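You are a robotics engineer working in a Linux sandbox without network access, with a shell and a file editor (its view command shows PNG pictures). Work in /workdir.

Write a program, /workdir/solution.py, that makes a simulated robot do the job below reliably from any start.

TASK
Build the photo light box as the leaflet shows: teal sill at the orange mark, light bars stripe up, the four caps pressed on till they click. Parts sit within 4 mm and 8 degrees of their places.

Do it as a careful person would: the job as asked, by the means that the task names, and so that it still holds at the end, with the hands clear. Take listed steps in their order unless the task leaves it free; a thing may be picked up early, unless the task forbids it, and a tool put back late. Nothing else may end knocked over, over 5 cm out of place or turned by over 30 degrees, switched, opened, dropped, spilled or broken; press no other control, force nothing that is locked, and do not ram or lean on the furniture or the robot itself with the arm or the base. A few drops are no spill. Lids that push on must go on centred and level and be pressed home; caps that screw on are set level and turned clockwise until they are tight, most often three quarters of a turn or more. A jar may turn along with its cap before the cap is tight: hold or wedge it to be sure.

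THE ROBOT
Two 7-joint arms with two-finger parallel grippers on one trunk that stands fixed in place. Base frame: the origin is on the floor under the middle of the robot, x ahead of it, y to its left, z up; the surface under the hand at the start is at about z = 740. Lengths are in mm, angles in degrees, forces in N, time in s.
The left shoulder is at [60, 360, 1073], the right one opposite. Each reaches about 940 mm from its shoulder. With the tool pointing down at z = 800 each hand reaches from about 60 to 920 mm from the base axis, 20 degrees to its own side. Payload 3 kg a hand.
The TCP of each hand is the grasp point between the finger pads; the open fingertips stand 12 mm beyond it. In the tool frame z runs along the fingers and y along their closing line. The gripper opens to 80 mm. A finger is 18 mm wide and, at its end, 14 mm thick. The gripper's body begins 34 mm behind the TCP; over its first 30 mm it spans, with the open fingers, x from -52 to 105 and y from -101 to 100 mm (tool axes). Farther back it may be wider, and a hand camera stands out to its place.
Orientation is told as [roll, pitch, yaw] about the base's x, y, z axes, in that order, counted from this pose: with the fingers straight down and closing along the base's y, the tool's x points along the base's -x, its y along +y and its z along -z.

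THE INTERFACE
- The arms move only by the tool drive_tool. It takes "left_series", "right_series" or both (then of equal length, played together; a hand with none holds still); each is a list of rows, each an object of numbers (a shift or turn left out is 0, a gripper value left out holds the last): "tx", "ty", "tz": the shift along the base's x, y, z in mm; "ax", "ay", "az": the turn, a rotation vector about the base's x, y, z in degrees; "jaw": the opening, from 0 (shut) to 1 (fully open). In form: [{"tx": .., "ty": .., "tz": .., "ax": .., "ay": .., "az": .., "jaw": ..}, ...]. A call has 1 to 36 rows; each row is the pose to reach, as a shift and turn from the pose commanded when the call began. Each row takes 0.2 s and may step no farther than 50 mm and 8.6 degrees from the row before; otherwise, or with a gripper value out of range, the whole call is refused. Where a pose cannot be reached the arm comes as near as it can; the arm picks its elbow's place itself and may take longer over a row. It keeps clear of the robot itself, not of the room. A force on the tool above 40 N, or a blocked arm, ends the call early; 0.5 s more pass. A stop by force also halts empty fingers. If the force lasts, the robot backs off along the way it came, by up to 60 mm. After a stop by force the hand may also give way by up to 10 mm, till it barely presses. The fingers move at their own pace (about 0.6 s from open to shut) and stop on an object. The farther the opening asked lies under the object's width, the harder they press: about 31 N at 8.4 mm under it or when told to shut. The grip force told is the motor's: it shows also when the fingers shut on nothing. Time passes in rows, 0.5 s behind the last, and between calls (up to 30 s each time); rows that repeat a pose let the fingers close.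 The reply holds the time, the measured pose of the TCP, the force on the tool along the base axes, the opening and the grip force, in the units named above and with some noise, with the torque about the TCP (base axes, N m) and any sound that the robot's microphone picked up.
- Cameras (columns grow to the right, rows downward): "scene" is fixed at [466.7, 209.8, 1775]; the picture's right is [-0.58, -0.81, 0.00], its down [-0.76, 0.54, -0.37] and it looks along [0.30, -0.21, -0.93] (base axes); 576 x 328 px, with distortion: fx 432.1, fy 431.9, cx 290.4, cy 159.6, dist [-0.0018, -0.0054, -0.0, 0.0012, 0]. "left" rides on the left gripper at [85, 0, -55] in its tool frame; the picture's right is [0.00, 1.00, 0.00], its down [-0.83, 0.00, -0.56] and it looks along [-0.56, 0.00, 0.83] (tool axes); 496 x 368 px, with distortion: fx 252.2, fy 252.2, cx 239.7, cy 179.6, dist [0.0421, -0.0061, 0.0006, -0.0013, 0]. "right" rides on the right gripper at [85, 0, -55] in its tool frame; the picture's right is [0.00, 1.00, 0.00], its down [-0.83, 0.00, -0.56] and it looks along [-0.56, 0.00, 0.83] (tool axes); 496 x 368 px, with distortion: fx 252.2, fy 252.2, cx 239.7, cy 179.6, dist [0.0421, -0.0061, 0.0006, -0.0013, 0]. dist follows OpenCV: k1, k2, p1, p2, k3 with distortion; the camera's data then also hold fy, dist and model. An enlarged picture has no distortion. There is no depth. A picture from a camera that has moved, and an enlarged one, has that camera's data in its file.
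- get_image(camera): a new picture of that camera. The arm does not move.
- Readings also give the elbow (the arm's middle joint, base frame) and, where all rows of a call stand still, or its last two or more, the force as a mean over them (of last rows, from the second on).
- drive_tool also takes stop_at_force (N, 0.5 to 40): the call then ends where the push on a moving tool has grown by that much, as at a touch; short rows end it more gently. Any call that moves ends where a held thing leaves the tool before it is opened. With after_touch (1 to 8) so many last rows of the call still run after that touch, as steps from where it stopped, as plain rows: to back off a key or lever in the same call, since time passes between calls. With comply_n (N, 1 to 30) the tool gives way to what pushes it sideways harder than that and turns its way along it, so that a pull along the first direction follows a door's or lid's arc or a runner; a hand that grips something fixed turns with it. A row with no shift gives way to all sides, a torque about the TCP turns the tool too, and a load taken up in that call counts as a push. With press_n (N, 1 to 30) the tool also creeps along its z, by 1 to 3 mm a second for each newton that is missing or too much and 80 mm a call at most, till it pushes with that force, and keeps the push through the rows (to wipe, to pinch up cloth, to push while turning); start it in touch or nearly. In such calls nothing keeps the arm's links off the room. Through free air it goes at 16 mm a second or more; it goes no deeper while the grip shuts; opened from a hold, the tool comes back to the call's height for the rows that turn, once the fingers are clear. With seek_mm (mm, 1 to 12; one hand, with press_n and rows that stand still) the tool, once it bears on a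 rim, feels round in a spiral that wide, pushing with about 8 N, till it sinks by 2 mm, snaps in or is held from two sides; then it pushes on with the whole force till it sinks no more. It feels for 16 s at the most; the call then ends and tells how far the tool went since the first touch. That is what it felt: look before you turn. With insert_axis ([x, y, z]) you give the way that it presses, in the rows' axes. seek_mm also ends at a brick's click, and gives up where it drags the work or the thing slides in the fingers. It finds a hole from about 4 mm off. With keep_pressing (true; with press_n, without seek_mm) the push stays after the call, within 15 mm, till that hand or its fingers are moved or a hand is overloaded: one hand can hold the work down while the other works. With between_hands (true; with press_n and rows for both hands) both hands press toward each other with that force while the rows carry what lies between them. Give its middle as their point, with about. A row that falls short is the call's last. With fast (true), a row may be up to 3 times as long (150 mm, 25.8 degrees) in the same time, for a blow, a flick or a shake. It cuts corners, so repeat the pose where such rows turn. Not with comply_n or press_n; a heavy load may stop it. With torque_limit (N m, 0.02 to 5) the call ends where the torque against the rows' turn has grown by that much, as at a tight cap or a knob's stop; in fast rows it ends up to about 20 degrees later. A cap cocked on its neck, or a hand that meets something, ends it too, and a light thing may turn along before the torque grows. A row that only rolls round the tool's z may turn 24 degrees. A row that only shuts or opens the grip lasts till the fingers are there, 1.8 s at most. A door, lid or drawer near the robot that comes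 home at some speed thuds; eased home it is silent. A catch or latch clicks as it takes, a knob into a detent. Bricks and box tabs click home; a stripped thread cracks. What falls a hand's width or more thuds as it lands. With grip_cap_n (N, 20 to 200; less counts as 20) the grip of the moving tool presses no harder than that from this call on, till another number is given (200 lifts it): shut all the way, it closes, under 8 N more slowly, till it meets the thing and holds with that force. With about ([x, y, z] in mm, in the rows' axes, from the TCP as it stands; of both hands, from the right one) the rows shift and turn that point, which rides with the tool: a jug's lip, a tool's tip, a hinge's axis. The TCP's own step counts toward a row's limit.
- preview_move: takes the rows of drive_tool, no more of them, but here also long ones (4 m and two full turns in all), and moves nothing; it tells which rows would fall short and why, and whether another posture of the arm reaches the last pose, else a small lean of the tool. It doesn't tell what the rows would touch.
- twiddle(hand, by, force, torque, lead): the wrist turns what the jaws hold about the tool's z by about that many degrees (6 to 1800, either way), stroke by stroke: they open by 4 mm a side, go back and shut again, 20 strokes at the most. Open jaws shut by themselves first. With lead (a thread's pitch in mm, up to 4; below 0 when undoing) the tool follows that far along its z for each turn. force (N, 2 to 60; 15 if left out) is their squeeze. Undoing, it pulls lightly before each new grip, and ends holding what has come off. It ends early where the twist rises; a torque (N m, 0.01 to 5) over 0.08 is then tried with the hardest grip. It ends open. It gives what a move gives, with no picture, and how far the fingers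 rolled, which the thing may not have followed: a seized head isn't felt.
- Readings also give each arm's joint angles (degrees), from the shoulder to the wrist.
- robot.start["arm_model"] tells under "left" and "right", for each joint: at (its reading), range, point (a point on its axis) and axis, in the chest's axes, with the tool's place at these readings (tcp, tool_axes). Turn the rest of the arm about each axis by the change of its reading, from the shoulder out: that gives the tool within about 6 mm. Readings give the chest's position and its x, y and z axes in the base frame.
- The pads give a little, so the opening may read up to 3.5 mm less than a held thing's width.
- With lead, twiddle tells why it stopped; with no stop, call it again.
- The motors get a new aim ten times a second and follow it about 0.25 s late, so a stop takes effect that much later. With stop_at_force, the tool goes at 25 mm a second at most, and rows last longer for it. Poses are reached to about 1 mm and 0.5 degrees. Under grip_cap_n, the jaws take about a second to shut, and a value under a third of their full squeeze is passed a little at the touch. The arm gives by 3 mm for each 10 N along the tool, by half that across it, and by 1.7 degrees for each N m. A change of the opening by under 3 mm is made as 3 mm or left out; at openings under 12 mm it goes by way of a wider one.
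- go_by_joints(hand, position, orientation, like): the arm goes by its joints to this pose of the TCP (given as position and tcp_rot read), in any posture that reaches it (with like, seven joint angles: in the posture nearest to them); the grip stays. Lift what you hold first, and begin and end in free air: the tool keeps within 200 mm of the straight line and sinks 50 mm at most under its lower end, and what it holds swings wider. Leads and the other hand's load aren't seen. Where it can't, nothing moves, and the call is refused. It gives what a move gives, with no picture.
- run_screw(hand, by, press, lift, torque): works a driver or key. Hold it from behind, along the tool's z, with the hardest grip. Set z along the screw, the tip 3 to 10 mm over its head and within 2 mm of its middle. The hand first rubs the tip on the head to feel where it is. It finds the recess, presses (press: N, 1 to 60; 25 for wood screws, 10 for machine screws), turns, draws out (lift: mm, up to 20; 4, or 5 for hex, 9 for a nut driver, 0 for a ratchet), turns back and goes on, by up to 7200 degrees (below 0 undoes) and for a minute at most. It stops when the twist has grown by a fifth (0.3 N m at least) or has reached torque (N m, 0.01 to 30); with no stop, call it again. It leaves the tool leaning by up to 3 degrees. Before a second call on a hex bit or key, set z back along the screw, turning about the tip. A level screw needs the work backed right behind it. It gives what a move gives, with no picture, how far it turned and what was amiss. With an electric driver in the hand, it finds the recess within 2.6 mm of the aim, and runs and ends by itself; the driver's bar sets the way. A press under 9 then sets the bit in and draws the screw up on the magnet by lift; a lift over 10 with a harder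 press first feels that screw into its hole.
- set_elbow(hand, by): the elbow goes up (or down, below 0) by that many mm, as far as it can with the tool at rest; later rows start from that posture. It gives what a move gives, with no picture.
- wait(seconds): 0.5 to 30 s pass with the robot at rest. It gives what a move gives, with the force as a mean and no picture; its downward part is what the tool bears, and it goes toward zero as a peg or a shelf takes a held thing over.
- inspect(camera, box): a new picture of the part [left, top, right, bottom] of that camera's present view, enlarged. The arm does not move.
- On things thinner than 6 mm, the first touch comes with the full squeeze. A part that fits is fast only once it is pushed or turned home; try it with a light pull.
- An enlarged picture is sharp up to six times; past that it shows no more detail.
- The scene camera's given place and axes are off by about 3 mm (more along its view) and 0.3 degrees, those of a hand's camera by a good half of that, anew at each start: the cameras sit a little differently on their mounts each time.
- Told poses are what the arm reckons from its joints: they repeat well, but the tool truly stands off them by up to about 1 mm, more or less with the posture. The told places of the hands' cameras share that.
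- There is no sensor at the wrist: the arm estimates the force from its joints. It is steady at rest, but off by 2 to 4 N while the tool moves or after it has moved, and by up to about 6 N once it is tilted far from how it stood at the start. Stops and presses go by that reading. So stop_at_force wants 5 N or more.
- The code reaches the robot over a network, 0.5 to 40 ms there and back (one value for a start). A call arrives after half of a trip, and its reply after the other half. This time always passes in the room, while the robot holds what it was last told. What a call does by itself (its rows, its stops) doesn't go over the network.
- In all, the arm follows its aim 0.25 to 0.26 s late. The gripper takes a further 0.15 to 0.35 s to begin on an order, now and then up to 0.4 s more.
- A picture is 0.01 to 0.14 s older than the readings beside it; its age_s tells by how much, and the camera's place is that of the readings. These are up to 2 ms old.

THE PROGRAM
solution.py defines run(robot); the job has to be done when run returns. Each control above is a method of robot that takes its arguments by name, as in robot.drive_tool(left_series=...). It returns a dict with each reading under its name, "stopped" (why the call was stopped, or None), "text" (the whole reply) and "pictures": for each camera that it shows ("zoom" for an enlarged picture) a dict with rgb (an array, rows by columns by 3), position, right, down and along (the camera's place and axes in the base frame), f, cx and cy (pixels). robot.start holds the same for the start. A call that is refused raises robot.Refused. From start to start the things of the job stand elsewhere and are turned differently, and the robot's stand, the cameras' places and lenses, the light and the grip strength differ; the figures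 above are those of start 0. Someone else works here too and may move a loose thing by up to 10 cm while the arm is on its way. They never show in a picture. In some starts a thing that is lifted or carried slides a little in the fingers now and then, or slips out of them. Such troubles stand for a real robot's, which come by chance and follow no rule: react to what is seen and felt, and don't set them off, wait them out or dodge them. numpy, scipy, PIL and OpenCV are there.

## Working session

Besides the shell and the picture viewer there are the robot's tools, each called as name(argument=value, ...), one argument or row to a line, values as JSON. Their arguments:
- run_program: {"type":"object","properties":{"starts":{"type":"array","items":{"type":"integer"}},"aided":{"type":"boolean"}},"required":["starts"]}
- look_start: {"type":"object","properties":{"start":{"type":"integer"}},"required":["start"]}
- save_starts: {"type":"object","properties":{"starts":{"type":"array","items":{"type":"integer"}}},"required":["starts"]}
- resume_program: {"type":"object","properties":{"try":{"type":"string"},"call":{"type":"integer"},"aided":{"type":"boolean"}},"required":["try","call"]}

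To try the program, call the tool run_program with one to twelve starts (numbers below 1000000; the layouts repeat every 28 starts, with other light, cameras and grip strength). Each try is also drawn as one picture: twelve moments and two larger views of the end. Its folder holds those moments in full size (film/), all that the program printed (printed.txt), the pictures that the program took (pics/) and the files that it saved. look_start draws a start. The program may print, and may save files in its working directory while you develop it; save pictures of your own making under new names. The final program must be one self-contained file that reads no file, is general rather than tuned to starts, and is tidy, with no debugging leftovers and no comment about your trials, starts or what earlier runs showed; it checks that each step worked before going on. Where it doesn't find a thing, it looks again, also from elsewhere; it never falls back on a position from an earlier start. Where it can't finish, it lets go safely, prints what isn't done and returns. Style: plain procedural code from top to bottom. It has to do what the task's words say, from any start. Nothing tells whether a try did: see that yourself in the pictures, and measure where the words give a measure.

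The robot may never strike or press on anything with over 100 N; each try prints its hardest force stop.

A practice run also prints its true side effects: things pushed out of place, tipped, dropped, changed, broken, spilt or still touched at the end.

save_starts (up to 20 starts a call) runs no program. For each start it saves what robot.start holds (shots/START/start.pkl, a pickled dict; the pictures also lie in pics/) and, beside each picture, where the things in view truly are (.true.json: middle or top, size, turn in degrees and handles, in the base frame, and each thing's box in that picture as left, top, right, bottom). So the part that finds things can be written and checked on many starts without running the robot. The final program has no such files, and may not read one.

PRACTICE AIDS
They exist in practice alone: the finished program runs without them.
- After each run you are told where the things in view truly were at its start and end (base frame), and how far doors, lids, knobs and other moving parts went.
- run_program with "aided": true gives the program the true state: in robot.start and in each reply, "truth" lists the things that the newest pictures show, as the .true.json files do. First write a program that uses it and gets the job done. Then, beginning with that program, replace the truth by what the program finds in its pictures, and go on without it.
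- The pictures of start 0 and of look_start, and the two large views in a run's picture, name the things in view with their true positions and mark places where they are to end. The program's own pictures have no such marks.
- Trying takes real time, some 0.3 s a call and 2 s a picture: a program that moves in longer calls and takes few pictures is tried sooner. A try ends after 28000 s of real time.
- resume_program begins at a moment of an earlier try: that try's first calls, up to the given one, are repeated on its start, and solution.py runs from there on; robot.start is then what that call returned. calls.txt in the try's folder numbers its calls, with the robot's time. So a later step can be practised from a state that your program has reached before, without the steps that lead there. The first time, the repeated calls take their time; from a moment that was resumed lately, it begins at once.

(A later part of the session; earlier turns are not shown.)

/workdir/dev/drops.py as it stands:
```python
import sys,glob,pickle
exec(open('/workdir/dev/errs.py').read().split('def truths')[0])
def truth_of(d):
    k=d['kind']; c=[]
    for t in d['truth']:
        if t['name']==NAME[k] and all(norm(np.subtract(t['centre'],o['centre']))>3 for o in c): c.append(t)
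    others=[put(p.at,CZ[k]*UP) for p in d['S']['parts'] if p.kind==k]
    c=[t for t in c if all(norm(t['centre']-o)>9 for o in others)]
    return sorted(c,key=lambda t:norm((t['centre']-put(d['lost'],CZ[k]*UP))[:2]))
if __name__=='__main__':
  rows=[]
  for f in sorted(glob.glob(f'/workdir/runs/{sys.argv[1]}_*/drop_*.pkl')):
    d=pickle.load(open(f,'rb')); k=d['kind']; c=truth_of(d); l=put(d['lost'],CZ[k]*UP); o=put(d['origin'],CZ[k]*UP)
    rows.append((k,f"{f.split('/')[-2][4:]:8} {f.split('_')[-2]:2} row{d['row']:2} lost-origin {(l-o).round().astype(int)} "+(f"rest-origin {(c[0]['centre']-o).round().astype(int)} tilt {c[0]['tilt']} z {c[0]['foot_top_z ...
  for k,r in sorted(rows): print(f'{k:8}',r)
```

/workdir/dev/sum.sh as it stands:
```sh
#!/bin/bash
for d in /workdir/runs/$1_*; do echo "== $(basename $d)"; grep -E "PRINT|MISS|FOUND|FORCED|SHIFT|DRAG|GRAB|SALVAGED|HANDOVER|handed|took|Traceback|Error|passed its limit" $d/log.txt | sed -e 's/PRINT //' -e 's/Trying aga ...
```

run_program(
  starts=[224,225,226,227,228,229,230,231,232,233],
  aided=true,
)

```text
start 224: the program ran to its end; ended at 915 s after 754 calls; force stops 0; side effects: none; picture: runs/053_start224/film.png
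truly, at the start (base frame, mm): light box base middle [710.0, -37.0, 762.0], turned -98.0 degrees; show plinth middle [743.0, 143.0, 759.0], turned 163.0 degrees; grooved post middle [872.0, 124.0, 827.0], turned -92.0 degrees; grooved post middle [855.0, -198.0, 827.0], turned -90.0 degrees; grooved post middle [802.0, 126.0, 827.0], turned -92.0 degrees; grooved post middle [785.0, -198.0, 827.0], turned -90.0 degrees; backdrop panel middle [880.0, 291.0, 800.0], turned -92.0 degrees; diffuser panel middle [825.0, 293.0, 800.0], turned -92.0 degrees; diffuser panel middle [770.0, 295.0, 800.0], turned -92.0 degrees; front sill middle [718.0, 296.0, 762.0], turned -92.0 degrees; side rail middle [669.0, 277.0, 760.0], turned -92.0 degrees; light bar middle [647.0, -310.0, 761.0], turned -90.0 degrees; side rail middle [617.0, 279.0, 760.0], turned -92.0 degrees; light bar middle [595.0, -310.0, 761.0], turned -90.0 degrees; diffuser roof middle [812.0, -355.0, 761.0], turned -90.0 degrees; corner cap middle [772.0, -233.0, 755.0], turned -12.0 degrees
truly, at the end (base frame, mm): light box base middle [666.0, -17.0, 762.0], turned -98.0 degrees; show plinth middle [666.0, -17.0, 783.0], turned -75.0 degrees; grooved post middle [581.0, -81.0, 825.0], turned -98.0 degrees; grooved post middle [602.0, 68.0, 825.0], turned -8.0 degrees; grooved post middle [750.0, 47.0, 825.0], turned -98.0 degrees; backdrop panel middle [740.0, -27.0, 824.0], turned -98.0 degrees; diffuser panel middle [656.0, -92.0, 824.0], turned -8.0 degrees; diffuser panel middle [677.0, 57.0, 824.0], turned -8.0 degrees; front sill middle [592.0, -7.0, 786.0], turned -98.0 degrees; side rail middle [655.0, -91.0, 882.0], turned -8.0 degrees; light bar middle [591.0, -7.0, 891.0], turned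 -98.0 degrees; side rail middle [676.0, 58.0, 882.0], turned -8.0 degrees; light bar middle [740.0, -28.0, 891.0], turned -98.0 degrees; diffuser roof middle [666.0, -16.0, 894.0], turned -98.0 degrees; corner cap middle [581.0, -81.0, 903.0], turned -44.0 degrees; corner cap middle [602.0, 68.0, 903.0], turned -155.0 degrees
750 The light box is built.

start 225: the program ran to its end; ended at 919 s after 781 calls; force stops 0; side effects: none; picture: runs/053_start225/film.png
truly, at the start (base frame, mm): light box base middle [746.0, -94.0, 762.0], turned -93.0 degrees; show plinth middle [694.0, 134.0, 759.0], turned 72.0 degrees; grooved post middle [831.0, 92.0, 827.0], turned -96.0 degrees; grooved post middle [832.0, -254.0, 827.0], turned -91.0 degrees; grooved post middle [762.0, 99.0, 827.0], turned -96.0 degrees; grooved post middle [762.0, -252.0, 827.0], turned -91.0 degrees; backdrop panel middle [852.0, 257.0, 800.0], turned -96.0 degrees; diffuser panel middle [797.0, 263.0, 800.0], turned -96.0 degrees; diffuser panel middle [742.0, 269.0, 800.0], turned -96.0 degrees; front sill middle [691.0, 275.0, 762.0], turned -96.0 degrees; side rail middle [641.0, 259.0, 760.0], turned -96.0 degrees; light bar middle [621.0, -361.0, 761.0], turned -91.0 degrees; side rail middle [589.0, 265.0, 760.0], turned -96.0 degrees; light bar middle [569.0, -360.0, 761.0], turned -91.0 degrees; diffuser roof middle [785.0, -410.0, 761.0], turned -91.0 degrees; corner cap middle [724.0, -300.0, 755.0], turned -151.0 degrees
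truly, at the end (base frame, mm): light box base middle [633.0, -32.0, 762.0], turned -90.0 degrees; show plinth middle [633.0, -33.0, 783.0], turned 41.0 degrees; grooved post middle [558.0, 42.0, 826.0], turned -90.0 degrees; grooved post middle [558.0, -108.0, 825.0], turned -90.0 degrees; grooved post middle [708.0, 43.0, 825.0], turned -90.0 degrees; grooved post middle [708.0, -107.0, 826.0], turned -90.0 degrees; backdrop panel middle [709.0, -32.0, 824.0], turned -90.0 degrees; diffuser panel middle [633.0, 43.0, 824.0], turned 1.0 degrees; diffuser panel middle [634.0, -107.0, 824.0], turned 0.0 degrees; front sill middle [558.0, -33.0, 786.0], turned -90.0 degrees; side rail middle [633.0, 43.0, 882.0], turned 0.0 degrees; light bar middle [558.0, -32.0, 891.0], turned -90.0 degrees; side rail middle [633.0, -108.0, 882.0], turned 0.0 degrees; light bar middle [708.0, -32.0, 891.0], turned -90.0 degrees; diffuser roof middle [632.0, -31.0, 894.0], turned -90.0 degrees; corner cap middle [558.0, 42.0, 903.0], turned -63.0 degrees
777 The light box is built.

start 226: the program ran to its end; ended at 1108 s after 886 calls; force stops 0; side effects: none; picture: runs/053_start226/film.png
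truly, at the start (base frame, mm): light box base middle [696.0, -91.0, 762.0], turned -92.0 degrees; show plinth middle [724.0, 110.0, 759.0], turned -58.0 degrees; grooved post middle [871.0, 81.0, 827.0], turned -85.0 degrees; grooved post middle [849.0, -256.0, 827.0], turned -86.0 degrees; grooved post middle [802.0, 75.0, 827.0], turned -85.0 degrees; grooved post middle [779.0, -261.0, 827.0], turned -86.0 degrees; backdrop panel middle [859.0, 248.0, 800.0], turned -85.0 degrees; diffuser panel middle [804.0, 243.0, 800.0], turned -85.0 degrees; diffuser panel middle [749.0, 238.0, 800.0], turned -85.0 degrees; front sill middle [697.0, 234.0, 762.0], turned -85.0 degrees; side rail middle [651.0, 208.0, 760.0], turned -85.0 degrees; light bar middle [649.0, -381.0, 761.0], turned -86.0 degrees; side rail middle [600.0, 204.0, 760.0], turned -85.0 degrees; light bar middle [597.0, -385.0, 761.0], turned -86.0 degrees; diffuser roof middle [816.0, -416.0, 761.0], turned -86.0 degrees; corner cap middle [816.0, -268.0, 755.0], turned 20.0 degrees
truly, at the end (base frame, mm): light box base middle [640.0, -80.0, 762.0], turned -90.0 degrees; show plinth middle [641.0, -80.0, 783.0], turned -12.0 degrees; grooved post middle [565.0, -5.0, 826.0], turned -90.0 degrees; grooved post middle [566.0, -155.0, 826.0], turned -180.0 degrees; grooved post middle [716.0, -155.0, 826.0], turned -90.0 degrees; backdrop panel middle [716.0, -79.0, 824.0], turned -90.0 degrees; diffuser panel middle [641.0, -155.0, 824.0], turned 0.0 degrees; diffuser panel middle [640.0, -5.0, 824.0], turned 0.0 degrees; front sill middle [565.0, -80.0, 786.0], turned -90.0 degrees; side rail middle [640.0, -4.0, 882.0], turned 1.0 degrees; light bar middle [565.0, -80.0, 891.0], turned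 90.0 degrees; side rail middle [640.0, -155.0, 882.0], turned 0.0 degrees; light bar middle [715.0, -79.0, 891.0], turned 90.0 degrees; diffuser roof middle [640.0, -78.0, 894.0], turned -89.0 degrees; corner cap middle [715.0, -155.0, 903.0], turned 28.0 degrees; corner cap middle [565.0, -5.0, 903.0], turned -40.0 degrees
491 Trying again: the rail slipped out of the fingers.
882 The light box is built.

start 227: the program ran to its end; ended at 3971 s after 2393 calls; force stops 0; side effects: none; picture: runs/053_start227/film.png
truly, at the start (base frame, mm): light box base middle [700.0, -91.0, 762.0], turned -99.0 degrees; show plinth middle [722.0, 94.0, 759.0], turned -90.0 degrees; grooved post middle [872.0, 82.0, 827.0], turned -90.0 degrees; grooved post middle [832.0, -260.0, 827.0], turned -84.0 degrees; grooved post middle [802.0, 82.0, 827.0], turned -90.0 degrees; grooved post middle [762.0, -267.0, 827.0], turned -84.0 degrees; backdrop panel middle [874.0, 249.0, 800.0], turned -90.0 degrees; diffuser panel middle [819.0, 249.0, 800.0], turned -90.0 degrees; diffuser panel middle [764.0, 249.0, 800.0], turned -90.0 degrees; front sill middle [711.0, 249.0, 762.0], turned -90.0 degrees; side rail middle [663.0, 227.0, 760.0], turned -90.0 degrees; light bar middle [637.0, -393.0, 761.0], turned -84.0 degrees; side rail middle [611.0, 227.0, 760.0], turned -90.0 degrees; light bar middle [585.0, -399.0, 761.0], turned -84.0 degrees; diffuser roof middle [806.0, -421.0, 761.0], turned -84.0 degrees; corner cap middle [753.0, -303.0, 755.0], turned 2.0 degrees
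truly, at the end (base frame, mm): light box base middle [635.0, -66.0, 762.0], turned -101.0 degrees; grooved post middle [547.0, -125.0, 825.0], turned -101.0 degrees; grooved post middle [694.0, -154.0, 825.0], turned -101.0 degrees; grooved post middle [576.0, 22.0, 826.0], turned -101.0 degrees; grooved post middle [723.0, -7.0, 825.0], turned -101.0 degrees; backdrop panel middle [709.0, -80.0, 824.0], turned -101.0 degrees; diffuser panel middle [621.0, -140.0, 824.0], turned -11.0 degrees; diffuser panel middle [650.0, 8.0, 824.0], turned -11.0 degrees; front sill middle [561.0, -52.0, 786.0], turned -101.0 degrees; side rail middle [621.0, -139.0, 882.0], turned -11.0 degrees; light bar middle [658.0, -391.0, 759.0], turned -84.0 degrees; side rail middle [650.0, 8.0, 882.0], turned -11.0 degrees; light bar middle [709.0, -81.0, 891.0], turned 79.0 degrees; diffuser roof middle [806.0, -421.0, 761.0], turned -84.0 degrees; corner cap middle [753.0, -303.0, 755.0], turned 2.0 degrees; corner cap middle [688.0, -353.0, 755.0], turned -84.0 degrees
307 Trying again: the backdrop is not where it was.
480 Trying again: the diffuser did not go in.
484 Trying again: the diffuser slipped out of the fingers.
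749 Trying again: the bar slipped out of the fingers.
906 Trying again: the bar is not where it was.
1063 Trying again: the bar is not where it was.
1219 Trying again: the bar is not where it was.
1362 Trying again: the bar was not found.
1516 Trying again: the bar is not where it was.
1661 Trying again: the bar was not found.
1804 Trying again: the bar was not found.
1960 Trying again: the bar is not where it was.
2103 Trying again: the bar was not found.
2246 Trying again: the bar was not found.
2389 Trying again: the bar was not found.
2389 Stopped, as the bar was not found. Not yet in place: bar, cap, roof.

start 228: the program ran to its end; ended at 948 s after 789 calls; force stops 0; side effects: none; picture: runs/053_start228/film.png
truly, at the start (base frame, mm): light box base middle [709.0, -96.0, 762.0], turned -89.0 degrees; show plinth middle [569.0, 108.0, 757.0], turned -92.0 degrees; grooved post middle [856.0, 73.0, 827.0], turned -94.0 degrees; grooved post middle [855.0, -248.0, 827.0], turned -90.0 degrees; grooved post middle [786.0, 77.0, 827.0], turned -94.0 degrees; grooved post middle [785.0, -248.0, 827.0], turned -90.0 degrees; backdrop panel middle [869.0, 239.0, 800.0], turned -94.0 degrees; diffuser panel middle [815.0, 243.0, 800.0], turned -94.0 degrees; diffuser panel middle [760.0, 247.0, 800.0], turned -94.0 degrees; front sill middle [708.0, 250.0, 762.0], turned -94.0 degrees; side rail middle [658.0, 232.0, 760.0], turned -94.0 degrees; light bar middle [647.0, -360.0, 761.0], turned -90.0 degrees; side rail middle [606.0, 236.0, 760.0], turned -94.0 degrees; light bar middle [595.0, -360.0, 761.0], turned -90.0 degrees; diffuser roof middle [812.0, -405.0, 761.0], turned -90.0 degrees; corner cap middle [753.0, -284.0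, 755.0], turned -142.0 degrees
truly, at the end (base frame, mm): light box base middle [651.0, -60.0, 762.0], turned -88.0 degrees; show plinth middle [651.0, -60.0, 783.0], turned -143.0 degrees; grooved post middle [574.0, 12.0, 826.0], turned -88.0 degrees; grooved post middle [579.0, -138.0, 826.0], turned -178.0 degrees; grooved post middle [729.0, -132.0, 826.0], turned -88.0 degrees; backdrop panel middle [727.0, -57.0, 824.0], turned -88.0 degrees; diffuser panel middle [655.0, -135.0, 824.0], turned 2.0 degrees; diffuser panel middle [649.0, 15.0, 824.0], turned 2.0 degrees; front sill middle [577.0, -64.0, 786.0], turned -88.0 degrees; side rail middle [648.0, 15.0, 882.0], turned 3.0 degrees; light bar middle [576.0, -63.0, 891.0], turned -88.0 degrees; side rail middle [654.0, -135.0, 882.0], turned 2.0 degrees; light bar middle [726.0, -57.0, 891.0], turned 92.0 degrees; diffuser roof middle [652.0, -59.0, 894.0], turned -87.0 degrees; corner cap middle [574.0, 12.0, 903.0], turned -94.0 degrees; corner cap middle [729.0, -132.0, 903.0], turned -114.0 degrees
785 The light box is built.

start 229: the program ran to its end; ended at 1105 s after 920 calls; force stops 0; side effects: none; picture: runs/053_start229/film.png
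truly, at the start (base frame, mm): light box base middle [649.0, 391.0, 762.0], turned -40.0 degrees; show plinth middle [500.0, 494.0, 759.0], turned -51.0 degrees; grooved post middle [623.0, 580.0, 827.0], turned -51.0 degrees; grooved post middle [863.0, 352.0, 827.0], turned -50.0 degrees; grooved post middle [569.0, 535.0, 827.0], turned -51.0 degrees; grooved post middle [810.0, 307.0, 827.0], turned -50.0 degrees; backdrop panel middle [518.0, 710.0, 800.0], turned -51.0 degrees; diffuser panel middle [476.0, 675.0, 800.0], turned -51.0 degrees; diffuser panel middle [434.0, 640.0, 800.0], turned -51.0 degrees; front sill middle [393.0, 607.0, 762.0], turned -51.0 degrees; side rail middle [370.0, 560.0, 760.0], turned -51.0 degrees; light bar middle [777.0, 132.0, 761.0], turned -50.0 degrees; side rail middle [330.0, 527.0, 760.0], turned -51.0 degrees; light bar middle [737.0, 99.0, 761.0], turned -50.0 degrees; diffuser roof middle [932.0, 205.0, 761.0], turned -50.0 degrees; corner cap middle [798.0, 246.0, 755.0], turned -46.0 degrees
truly, at the end (base frame, mm): light box base middle [649.0, 391.0, 762.0], turned -40.0 degrees; grooved post middle [755.0, 400.0, 825.0], turned -130.0 degrees; grooved post middle [544.0, 383.0, 826.0], turned -130.0 degrees; grooved post middle [658.0, 285.0, 825.0], turned -130.0 degrees; backdrop panel middle [699.0, 448.0, 824.0], turned -40.0 degrees; diffuser panel middle [707.0, 343.0, 824.0], turned 50.0 degrees; front sill middle [601.0, 334.0, 786.0], turned -41.0 degrees; side rail middle [593.0, 440.0, 882.0], turned 49.0 degrees; light bar middle [601.0, 334.0, 891.0], turned -40.0 degrees; side rail middle [707.0, 342.0, 882.0], turned 50.0 degrees; light bar middle [698.0, 449.0, 891.0], turned -40.0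 degrees; diffuser roof middle [650.0, 391.0, 894.0], turned -40.0 degrees; corner cap middle [755.0, 400.0, 903.0], turned -31.0 degrees; corner cap middle [641.0, 497.0, 903.0], turned -70.0 degrees; corner cap middle [658.0, 285.0, 903.0], turned 151.0 degrees; corner cap middle [544.0, 383.0, 903.0], turned -77.0 degrees
462 Trying again: the bar slipped out of the fingers.
830 Trying again: the roof slipped out of the fingers.
916 The light box is built.

start 230: the program ran to its end; ended at 921 s after 792 calls; force stops 0; side effects: none; picture: runs/053_start230/film.png
truly, at the start (base frame, mm): light box base middle [745.0, -35.0, 762.0], turned 82.0 degrees; show plinth middle [746.0, 157.0, 759.0], turned -93.0 degrees; grooved post middle [895.0, 136.0, 827.0], turned -93.0 degrees; grooved post middle [905.0, -198.0, 827.0], turned -90.0 degrees; grooved post middle [825.0, 140.0, 827.0], turned -93.0 degrees; grooved post middle [835.0, -198.0, 827.0], turned -90.0 degrees; backdrop panel middle [906.0, 303.0, 800.0], turned -93.0 degrees; diffuser panel middle [851.0, 306.0, 800.0], turned -93.0 degrees; diffuser panel middle [796.0, 309.0, 800.0], turned -93.0 degrees; front sill middle [744.0, 312.0, 762.0], turned -93.0 degrees; side rail middle [695.0, 294.0, 760.0], turned -93.0 degrees; light bar middle [697.0, -310.0, 761.0], turned -90.0 degrees; side rail middle [643.0, 297.0, 760.0], turned -93.0 degrees; light bar middle [645.0, -310.0, 761.0], turned -90.0 degrees; diffuser roof middle [862.0, -355.0, 761.0], turned -90.0 degrees; corner cap middle [792.0, -197.0, 755.0], turned 179.0 degrees
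truly, at the end (base frame, mm): light box base middle [697.0, -1.0, 762.0], turned 81.0 degrees; show plinth middle [698.0, -1.0, 783.0], turned -124.0 degrees; grooved post middle [635.0, 85.0, 826.0], turned -99.0 degrees; grooved post middle [612.0, -63.0, 825.0], turned -99.0 degrees; grooved post middle [783.0, 62.0, 826.0], turned -99.0 degrees; grooved post middle [760.0, -87.0, 826.0], turned -99.0 degrees; backdrop panel middle [623.0, 10.0, 824.0], turned -99.0 degrees; diffuser panel middle [686.0, -76.0, 824.0], turned -9.0 degrees; diffuser panel middle [709.0, 73.0, 824.0], turned -9.0 degrees; front sill middle [771.0, -13.0, 786.0], turned 81.0 degrees; side rail middle [686.0, -75.0, 882.0], turned -9.0 degrees; light bar middle [623.0, 11.0, 891.0], turned -99.0 degrees; side rail middle [710.0, 74.0, 882.0], turned -9.0 degrees; light bar middle [772.0, -12.0, 891.0], turned -99.0 degrees; diffuser roof middle [698.0, 1.0, 894.0], turned -99.0 degrees; corner cap middle [612.0, -63.0, 903.0], turned -149.0 degrees
788 The light box is built.

start 231: the program ran to its end; ended at 917 s after 767 calls; force stops 0; side effects: none; picture: runs/053_start231/film.png
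truly, at the start (base frame, mm): light box base middle [764.0, -91.0, 762.0], turned -92.0 degrees; show plinth middle [578.0, 98.0, 759.0], turned 112.0 degrees; grooved post middle [829.0, 71.0, 827.0], turned -96.0 degrees; grooved post middle [856.0, -261.0, 827.0], turned -91.0 degrees; grooved post middle [759.0, 78.0, 827.0], turned -96.0 degrees; grooved post middle [786.0, -260.0, 827.0], turned -91.0 degrees; backdrop panel middle [848.0, 237.0, 800.0], turned -96.0 degrees; diffuser panel middle [793.0, 242.0, 800.0], turned -96.0 degrees; diffuser panel middle [739.0, 248.0, 800.0], turned -96.0 degrees; front sill middle [687.0, 253.0, 762.0], turned -96.0 degrees; side rail middle [637.0, 237.0, 760.0], turned -96.0 degrees; light bar middle [646.0, -370.0, 761.0], turned -91.0 degrees; side rail middle [585.0, 243.0, 760.0], turned -96.0 degrees; light bar middle [594.0, -369.0, 761.0], turned -91.0 degrees; diffuser roof middle [810.0, -418.0, 761.0], turned -91.0 degrees; corner cap middle [726.0, -278.0, 755.0], turned 95.0 degrees
truly, at the end (base frame, mm): light box base middle [624.0, -53.0, 762.0], turned -100.0 degrees; show plinth middle [624.0, -53.0, 783.0], turned 86.0 degrees; grooved post middle [537.0, -114.0, 826.0], turned -100.0 degrees; grooved post middle [563.0, 34.0, 825.0], turned -10.0 degrees; grooved post middle [711.0, 8.0, 825.0], turned -100.0 degrees; grooved post middle [685.0, -139.0, 826.0], turned -100.0 degrees; backdrop panel middle [698.0, -66.0, 824.0], turned -100.0 degrees; diffuser panel middle [611.0, -126.0, 824.0], turned -10.0 degrees; diffuser panel middle [637.0, 22.0, 824.0], turned -10.0 degrees; front sill middle [550.0, -39.0, 786.0], turned -100.0 degrees; side rail middle [611.0, -127.0, 882.0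], turned -10.0 degrees; light bar middle [550.0, -40.0, 891.0], turned 80.0 degrees; side rail middle [637.0, 21.0, 882.0], turned -10.0 degrees; light bar middle [697.0, -66.0, 891.0], turned 80.0 degrees; diffuser roof middle [624.0, -52.0, 894.0], turned -100.0 degrees; corner cap middle [711.0, 8.0, 903.0], turned 125.0 degrees
763 The light box is built.

start 232: the program ran to its end; ended at 914 s after 791 calls; force stops 0; side effects: none; picture: runs/053_start232/film.png
truly, at the start (base frame, mm): light box base middle [757.0, -51.0, 762.0], turned -85.0 degrees; show plinth middle [676.0, 154.0, 759.0], turned 60.0 degrees; grooved post middle [889.0, 131.0, 827.0], turned -96.0 degrees; grooved post middle [886.0, -200.0, 827.0], turned -88.0 degrees; grooved post middle [819.0, 138.0, 827.0], turned -96.0 degrees; grooved post middle [816.0, -203.0, 827.0], turned -88.0 degrees; backdrop panel middle [908.0, 297.0, 800.0], turned -96.0 degrees; diffuser panel middle [853.0, 302.0, 800.0], turned -96.0 degrees; diffuser panel middle [798.0, 308.0, 800.0], turned -96.0 degrees; front sill middle [747.0, 313.0, 762.0], turned -96.0 degrees; side rail middle [697.0, 297.0, 760.0], turned -96.0 degrees; light bar middle [683.0, -321.0, 761.0], turned -88.0 degrees; side rail middle [645.0, 303.0, 760.0], turned -96.0 degrees; light bar middle [631.0, -323.0, 761.0], turned -88.0 degrees; diffuser roof middle [850.0, -358.0, 761.0], turned -88.0 degrees; corner cap middle [752.0, -241.0, 755.0], turned 60.0 degrees
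truly, at the end (base frame, mm): light box base middle [689.0, -6.0, 762.0], turned -86.0 degrees; show plinth middle [689.0, -6.0, 783.0], turned 72.0 degrees; grooved post middle [609.0, 64.0, 825.0], turned -86.0 degrees; grooved post middle [619.0, -86.0, 826.0], turned -86.0 degrees; grooved post middle [769.0, -76.0, 825.0], turned -86.0 degrees; backdrop panel middle [764.0, -1.0, 824.0], turned 94.0 degrees; diffuser panel middle [695.0, -81.0, 824.0], turned 3.0 degrees; front sill middle [615.0, -11.0, 786.0], turned 94.0 degrees; side rail middle [684.0, 69.0, 882.0], turned -176.0 degrees; light bar middle [764.0, -1.0, 891.0], turned -86.0 degrees; side rail middle [694.0, -81.0, 882.0], turned 4.0 degrees; light bar middle [614.0, -11.0, 891.0], turned -86.0 degrees; diffuser roof middle [689.0, -6.0, 894.0], turned -85.0 degrees; corner cap middle [619.0, -86.0, 903.0], turned 70.0 degrees; corner cap middle [758.0, 74.0, 903.0], turned -56.0 degrees; corner cap middle [769.0, -76.0, 903.0], turned -70.0 degrees
787 The light box is built.

start 233: the program ran to its end; ended at 1005 s after 829 calls; force stops 0; side effects: none; picture: runs/053_start233/film.png
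truly, at the start (base frame, mm): light box base middle [758.0, -90.0, 762.0], turned 88.0 degrees; show plinth middle [591.0, 69.0, 757.0], turned 59.0 degrees; grooved post middle [879.0, 72.0, 827.0], turned -88.0 degrees; grooved post middle [846.0, -251.0, 827.0], turned -91.0 degrees; grooved post middle [809.0, 70.0, 827.0], turned -88.0 degrees; grooved post middle [776.0, -249.0, 827.0], turned -91.0 degrees; backdrop panel middle [875.0, 239.0, 800.0], turned -88.0 degrees; diffuser panel middle [820.0, 237.0, 800.0], turned -88.0 degrees; diffuser panel middle [765.0, 235.0, 800.0], turned -88.0 degrees; front sill middle [713.0, 233.0, 762.0], turned -88.0 degrees; side rail middle [666.0, 210.0, 760.0], turned -88.0 degrees; light bar middle [635.0, -358.0, 761.0], turned -91.0 degrees; side rail middle [614.0, 208.0, 760.0], turned -88.0 degrees; light bar middle [583.0, -356.0, 761.0], turned -91.0 degrees; diffuser roof middle [794.0, -486.0, 757.0], turned -85.0 degrees; corner cap middle [708.0, -292.0, 755.0], turned -91.0 degrees
truly, at the end (base frame, mm): light box base middle [639.0, -81.0, 762.0], turned 92.0 degrees; show plinth middle [639.0, -81.0, 783.0], turned 51.0 degrees; grooved post middle [561.0, -9.0, 825.0], turned -88.0 degrees; grooved post middle [567.0, -159.0, 826.0], turned -178.0 degrees; grooved post middle [716.0, -153.0, 826.0], turned -88.0 degrees; backdrop panel middle [564.0, -84.0, 824.0], turned -88.0 degrees; diffuser panel middle [636.0, -6.0, 824.0], turned 2.0 degrees; front sill middle [714.0, -79.0, 786.0], turned -88.0 degrees; side rail middle [636.0, -6.0, 882.0], turned 2.0 degrees; light bar middle [564.0, -84.0, 891.0], turned -88.0 degrees; side rail middle [641.0, -156.0, 882.0], turned 2.0 degrees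; light bar middle [714.0, -79.0, 891.0], turned -88.0 degrees; diffuser roof middle [638.0, -81.0, 894.0], turned -88.0 degrees; corner cap middle [567.0, -159.0, 903.0], turned -57.0 degrees; corner cap middle [561.0, -9.0, 903.0], turned -62.0 degrees; corner cap middle [716.0, -153.0, 903.0], turned 83.0 degrees
111 Trying again: the plinth slipped out of the fingers.
825 The light box is built.
```

```bash
cd /workdir && dev/sum.sh 053 | head -80; ls runs/053_start227 | grep -v "^fit" | head -60
```

```text
== 053_start224
The light box is built.
== 053_start225
The light box is built.
== 053_start226
FOUND rail [623.94 154.23 756.59] tilt 25 48s ('err', ([-0.06,  0.23,  0.59]), 154)
  choose took 6s
GRAB rail left cost 14 skew 25 lean 0 depth 12 rise 0 upright True open 40 tooltilt 0 edge [633.34 131.73 760.23] call 527
SALVAGED 538
FOUND rail [697.77 126.18 751.61] tilt 0 42s ('err', ([ 0.77,  0.18, -0.39]), 180)
The light box is built.
== 053_start227
   MISS 296
the backdrop is not where it was.
FOUND backdrop [852.08 148.85 784.89] tilt 46 17s ('err', ([1.08, 0.85, 0.89]), 47)
GRAB backdrop left cost 14 skew 50 lean -20 depth 17 rise 32 upright True open 40 tooltilt 20 edge [880.34 193.66 821.21] call 340
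SALVAGED 364
   MISS 468
the diffuser did not go in.
FOUND diffuser [710.9  143.07 767.96] tilt 90 22s ('err', ([0.9 , 0.07, 0.96]), 90)
  choose took 7s
GRAB diffuser left cost 18 skew -55 lean 0 depth 12 rise 83 upright True open 34 tooltilt 38 edge [652.96 190.88 781.84] call 517
SALVAGED 550
FOUND bar [585.73 154.5  776.71] tilt 106 241s ('err', ([-123.27,  235.5 , -114.29]), 0)
GRAB bar left cost 16 skew 0 lean 0 depth 17 rise 0 upright False open 21 tooltilt 25 edge [582.87 150.77 786.65] call 895
the bar is not where it was.
FOUND bar [581.58 154.72 776.86] tilt 115 239s ('err', ([-127.42,  235.72, -114.14]), 0)
GRAB bar left cost 16 skew 0 lean 0 depth 17 rise 0 upright False open 21 tooltilt 32 edge [577.34 150.83 786.24] call 1049
the bar is not where it was.
FOUND bar [582.19 156.29 777.16] tilt 113 222s ('err', ([-126.81,  237.29, -113.84]), 0)
GRAB bar left cost 17 skew -5 lean 0 depth 17 rise 0 upright False open 23 tooltilt 27 edge [578.16 152.39 786.62] call 1206
the bar is not where it was.
the bar was not found.
FOUND bar [581.95 156.06 777.39] tilt 114 228s ('err', ([-127.05,  237.06, -113.61]), 0)
GRAB bar right cost 18 skew 5 lean 20 depth 17 rise 0 upright False open 23 tooltilt 19 edge [574.19 174.84 794.72] call 1505
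the bar is not where it was.
      2 the bar was not found.
FOUND bar [579.54 156.45 779.48] tilt 115 227s ('err', ([-129.46,  237.45, -111.52]), 0)
GRAB bar left cost 19 skew 0 lean 20 depth 17 rise 0 upright False open 21 tooltilt 51 edge [563.77 235.93 811.17] call 1947
the bar is not where it was.
      3 the bar was not found.
Stopped, as the bar was not found. Not yet in place: bar, cap, roof.
== 053_start228
The light box is built.
== 053_start229
FOUND bar [737.24  99.66 761.8 ] tilt 1 108s ('err', ([0.24, 0.66, 0.8 ]), 0)
DRAG roof left by [-44.85   3.72   0.  ] open 80 tooltilt 36 call 756
FOUND roof [889.32 209.13 761.92] tilt 0 17s ('err', ([0.32, 1.13, 0.92]), 0)
FOUND roof [828.67 272.43 769.84] tilt 8 18s ('err', ([-0.33,  0.43,  0.84]), 7)
The light box is built.
== 053_start230
The light box is built.
== 053_start231
The light box is built.
== 053_start232
The light box is built.
== 053_start233
FOUND plinth [603.35 -49.82 783.76] tilt 0 35s ('err', ([-0.65,  1.18,  0.76]), 0)
The light box is built.
calls.txt
film
film.png
joints.txt
log.txt
lost_1065_bar.pkl
lost_1221_bar.pkl
lost_1363_bar.pkl
lost_1518_bar.pkl
lost_1662_bar.pkl
lost_1805_bar.pkl
lost_1962_bar.pkl
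lost_2104_bar.pkl
lost_2247_bar.pkl
lost_309_backdrop.pkl
lost_486_diffuser.pkl
lost_752_bar.pkl
lost_908_bar.pkl
pics
printed.txt
solution.py
state_1049.pkl
state_1065.pkl
state_1206.pkl
state_122.pkl
state_1221.pkl
state_1363.pkl
state_1505.pkl
state_1518.pkl
state_155.pkl
state_1662.pkl
state_1805.pkl
state_184.pkl
state_1947.pkl
state_1962.pkl
state_2104.pkl
state_215.pkl
state_2247.pkl
state_250.pkl
state_309.pkl
state_340.pkl
state_387.pkl
state_431.pkl
state_486.pkl
state_517.pkl
state_575.pkl
state_618.pkl
state_660.pkl
state_696.pkl
state_734.pkl
state_752.pkl
state_895.pkl
state_908.pkl
truth.txt
```

View /workdir/runs/053_start227/film.png

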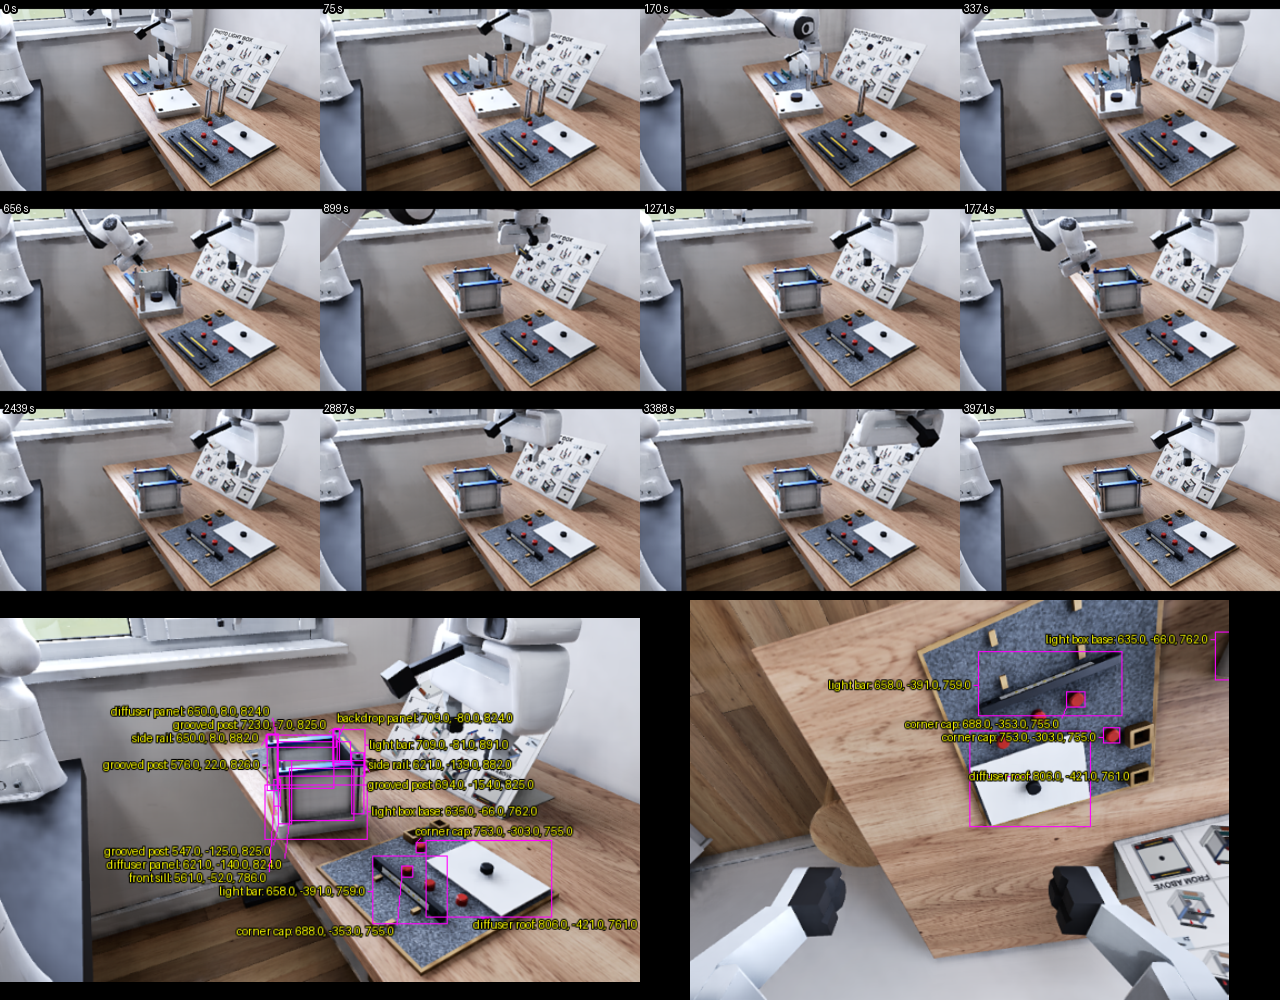

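```bash
cd /workdir && cat dev/lt3.py; echo ------; cat dev/lost_test.py; echo -----; cat dev/lostview.py; ls runs/*/lost_*_bar.pkl | wc -l; ls runs/*/lost_*.pkl | sed 's/.*_//' | sort | uniq -c; grep -n "call 7[0-9][0-9]\|^7[45][0-9] " runs/053_start227/truth.txt | head -5
```

```text
exec(open('/workdir/dev/lostview.py').read().split("if __name__")[0])
import time
np.set_printoptions(precision=1,suppress=True)
def prep(d,part):
    for a,r in d['looks']:
        for vs in r:
            for v in vs:
                if 'cover' not in v: v['cover']=S.holders+part_solids([])+moved(v['tool'],finger_solids(80))
                for k in KINDS: v.pop(k,None)
def centre_of(vs):
    return np.mean([on_plane(v,[np.array(v['image'].shape[1::-1])/2],765)[0] for v in vs],0)
def replay(f,quick):
    d,part=load(f); prep(d,part); k=part.kind; out=[]
    for i in range(0,len(d['looks'])-1,2):
        views=d['looks'][i][1][0]; near=d['looks'][i][0][0]; radius=130 if i==0 else 220
        if quick:
            if i<len(d['looks'])-2 or d['found'] is None: continue
            gs=[d['found']]
        else:
            gs=[best_fit(part,views,T)[0] for c,m in marks_of(k) for T in rough_poses(part,views,near,radius,c,m)]
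            if norm(part.origin[:2,3]-near[:2])<radius: gs.append(best_fit(part,views,part.origin)[0])
        sets=d['looks'][i+1][1]
        fs=[best_fit(part,min(sets,key=lambda vs:norm(centre_of(vs)-put(T,CZ[k]*UP))),T) for T in gs]
        T,s=max(fs,key=lambda f:f[1]); c=put(T,CZ[k]*UP); ts=[t for t in d['truth'] if t['name']==NAME[k]]
        t=min(ts,key=lambda t:norm(t['centre']-c)) if ts else dict(centre=np.zeros(3),tilt=-1)
        e=c-t['centre']; tl=tilt_of(T); dt=abs(tl-t['tilt']); dt=min(dt,abs(180-tl-t['tilt'])) if k in SLABS+('rail','roof') else dt
        out.append(f"{'ok ' if norm(e)<5 and dt<10 else 'BAD'} {s:.2f} {[round(float(x[1]),2) for x in fs]} err {e} tilt {tl:.0f}/{t['tilt']}")
        if s>0.7: break
    return out
if __name__=='__main__':
    for f in sys.argv[2:]:
        t0=time.time(); o=replay(f,sys.argv[1]=='q'); print(f[5:].replace('/lost_',' ')[:-4],f'{time.time()-t0:.0f}s',' || '.join(o),flush=True)
------
import sys,glob,pickle,time
exec(open('/workdir/dev/drops.py').read().split("if __name__=='__main__':\n  rows")[0])
run,kinds=sys.argv[1],sys.argv[2].split(',')
ims=[]
def wire(im,v,T,k,col):
    c=project(v,corners(moved(T,KINDS[k].solids[:1])))
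    for i in range(8):
        for b in(1,2,4):
            if not i&b: cv2.line(im,tuple((c[i]*16).astype(int)),tuple((c[i|b]*16).astype(int)),col,1,cv2.LINE_AA,4)
for f in sorted(glob.glob(f'/workdir/runs/{run}_*/drop_*.pkl')):
    d=pickle.load(open(f,'rb')); k=d['kind']
    if k not in kinds: continue
    vars(S).update(d['S']); S.back=put(inv(S.bench),corners([s for n,t in S.trays.items() for s in moved(t,[block(TRAYS[n]['x'],TRAYS[n]['y'],0)])]))[:,0].max()
    # parts dropped earlier in that run are known where they lie
    views=[dict(v,image=v['image'].astype(np.float32),opening=80) for v in d['views']]
    part=SimpleNamespace(kind=k,at=d['lost'],place=None); [setattr(p,'lost',False) for p in S.parts]
    for g in glob.glob(f.split('drop_')[0]+'drop_*.pkl'):
        if int(g.split('_')[-2])<int(f.split('_')[-2]):
            e=pickle.load(open(g,'rb')); c=truth_of(e); c=[t for t in c if all(norm(t['centre']-put(p.at,CZ[p.kind]*UP))>9 for p in S.parts)]
            if c:
                t=c[0]; big=t['tilt']>45
                at=flat(t['centre'],t['yaw'])@pose(turn=(90*big*(e['kind']!='post'),90*big*(e['kind']=='post'),0))@pose(-CZ[e['kind']]*UP); add_part(e['kind'],at)
    t0=time.time(); Ts=[T for c,m in MARKS.get(k,[(k,KINDS[k].solids[0])]) for T in rough_poses(part,views,d['lost'][:3,3],130,c,m)]; t1=time.time(); fs=[best_fit(part,views,T) for T in Ts]; T=max(fs,key=lambda f:f[1])[0]; dt=t1-t0; print(f'{time.time()-t1:.1f}',[round(float(f[1]),2) for f in fs],end=' ')
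    c=put(T,CZ[k]*UP); cs=[t for t in d['truth'] if t['name']==NAME[k]]
    mid=put(T,KINDS[k].solids[0][0][:3,3]); c2=2*mid-c
    t=min(cs,key=lambda t:min(norm(t['centre']-c),norm(t['centre']-c2))) if cs else dict(centre=np.zeros(3),tilt=0)
    e=c-t['centre']
    print(k,f.split('/')[-2][4:],f.split('_')[-2],f'{dt:.1f}s err',e,'tilt',round(np.degrees(np.arccos(abs(T[2,2])))),t['tilt'],flush=True)
    v=views[0]; im=v['image'].astype(np.uint8).copy(); [wire(im,v,U,k,(255,255,0)) for U in Ts]; wire(im,v,T,k,(0,255,0)); ev=evidence(v,part,k); ev=norm(ev)*2-0.5 if ev.ndim==3 else ev
    both=[cv2.getRectSubPix(i,(220,220),tuple(map(float,project(v,np.r_[d['lost'][:2,3],760][None])[0]))) for i in(im,cv2.cvtColor(np.clip(ev*127+128,0,255).astype(np.uint8),cv2.COLOR_GRAY2RGB))]
    cv2.putText(both[0],f.split('/')[-2][9:]+'/'+f.split('_')[-2],(3,14),0,0.5,(255,0,255),1); ims.append(np.hstack(both))
while len(ims)%3: ims.append(0*ims[0])
cv2.imwrite('/workdir/'+(sys.argv[3] if len(sys.argv)>3 else 'm.png'),np.vstack([np.hstack(ims[i:i+3]) for i in range(0,len(ims),3)])[...,::-1])
-----
exec(open('/workdir/dev/errs.py').read().split('def truths')[0])
def load(f):
    d=pickle.load(open(f,'rb')); st,part=pickle.loads(d['before']); vars(S).update(st)
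    d['looks']=[(a,[[dict(v,image=v['image'].astype(np.float32)) for v in vs] for vs in r]) for a,r in d['looks']]
    c=[]
    for t in d['truth']:
        if t['name']==NAME[part.kind] and all(norm(np.subtract(t['centre'],o['centre']))>3 for o in c): c.append(t)
    d['true']=[t for t in c if all(norm(t['centre']-put(p.at,CZ[p.kind]*UP))>9 for p in S.parts if p is not part and p.kind==part.kind)]
    return d,part
if __name__=='__main__':
    rows=[]
    for f in sys.argv[1:]:
        d,part=load(f); print(f,part.at[:3,3],[(t['centre'],t['yaw'],t['tilt']) for t in d['true']],None if d['found'] is None else d['found'][:3,3],len(d['looks']))
        rows.append(np.hstack([cv2.resize(v['image'].astype(np.uint8),(496,368)) for v in d['looks'][0][1][0]]))
    cv2.imwrite('/workdir/m.png',np.vstack(rows)[...,::-1])
39
     28 backdrop.pkl
     39 bar.pkl
     25 cap.pkl
     71 diffuser.pkl
     67 plinth.pkl
     58 post.pkl
     51 rail.pkl
      7 roof.pkl
     23 sill.pkl
210:744 fit263 tNone held None: light box base [635.0, -66.0, 762.0] -101.0 0; show plinth [635.0, -66.0, 783.0] -147.0 0; grooved post [547.0, -125.0, 825.0] -101.0 0; grooved post [694.0, -154.0, 825.0] -101.0 0; grooved post [576.0, 22.0, 826.0] -101.0 0; grooved post [723.0, -7.0, 825.0] -101.0 0; backdrop panel [709.0, -80.0, 824.0] -101.0 0; diffuser panel [621.0, -140.0, 824.0] -11.0 0; diffuser panel [650.0, 8.0, 824.0] -11.0 0; front sill [561.0, -52.0, 786.0] -101.0 0; side rail [621.0, -139.0, 882.0] -11.0 0; light bar [637.0, -393.0, 761.0] -84.0 0; side rail [650.0, 8.0, 882.0] -11.0 0; light bar [709.0, -81.0, 891.0] 79.0 0; diffuser roof [806.0, -421.0, 761.0] -84.0 0; corner cap [753.0, -303.0, 755.0] 2.0 0
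211:747 fit265 tNone held bar: light box base [635.0, -66.0, 762.0] -101.0 0; show plinth [635.0, -66.0, 783.0] -147.0 0; grooved post [547.0, -125.0, 825.0] -101.0 0; grooved post [694.0, -154.0, 825.0] -101.0 0; grooved post [576.0, 22.0, 826.0] -101.0 0; grooved post [723.0, -7.0, 825.0] -101.0 0; backdrop panel [709.0, -80.0, 824.0] -101.0 0; diffuser panel [621.0, -140.0, 824.0] -11.0 0; diffuser panel [650.0, 8.0, 824.0] -11.0 0; front sill [561.0, -52.0, 786.0] -101.0 0; side rail [621.0, -139.0, 882.0] -11.0 0; light bar [636.0, -393.0, 790.0] -84.0 0; side rail [650.0, 8.0, 882.0] -11.0 0; light bar [709.0, -81.0, 891.0] 79.0 0; diffuser roof [806.0, -421.0, 761.0] -84.0 0; corner cap [753.0, -303.0, 755.0] 2.0 0
212:757 fit268 tNone held None: light box base [635.0, -66.0, 762.0] -101.0 0; show plinth [635.0, -66.0, 783.0] -147.0 0; grooved post [547.0, -125.0, 825.0] -101.0 0; grooved post [694.0, -154.0, 825.0] -101.0 0; grooved post [576.0, 22.0, 826.0] -101.0 0; grooved post [723.0, -7.0, 825.0] -101.0 0; backdrop panel [709.0, -80.0, 824.0] -101.0 0; diffuser panel [621.0, -140.0, 824.0] -11.0 0; diffuser panel [650.0, 8.0, 824.0] -11.0 0; front sill [561.0, -52.0, 786.0] -101.0 0; side rail [621.0, -139.0, 882.0] -11.0 0; light bar [658.0, -391.0, 759.0] -84.0 90; side rail [650.0, 8.0, 882.0] -11.0 0; light bar [709.0, -81.0, 891.0] 79.0 0; diffuser roof [806.0, -421.0, 761.0] -84.0 0; corner cap [753.0, -303.0, 755.0] 2.0 0
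```

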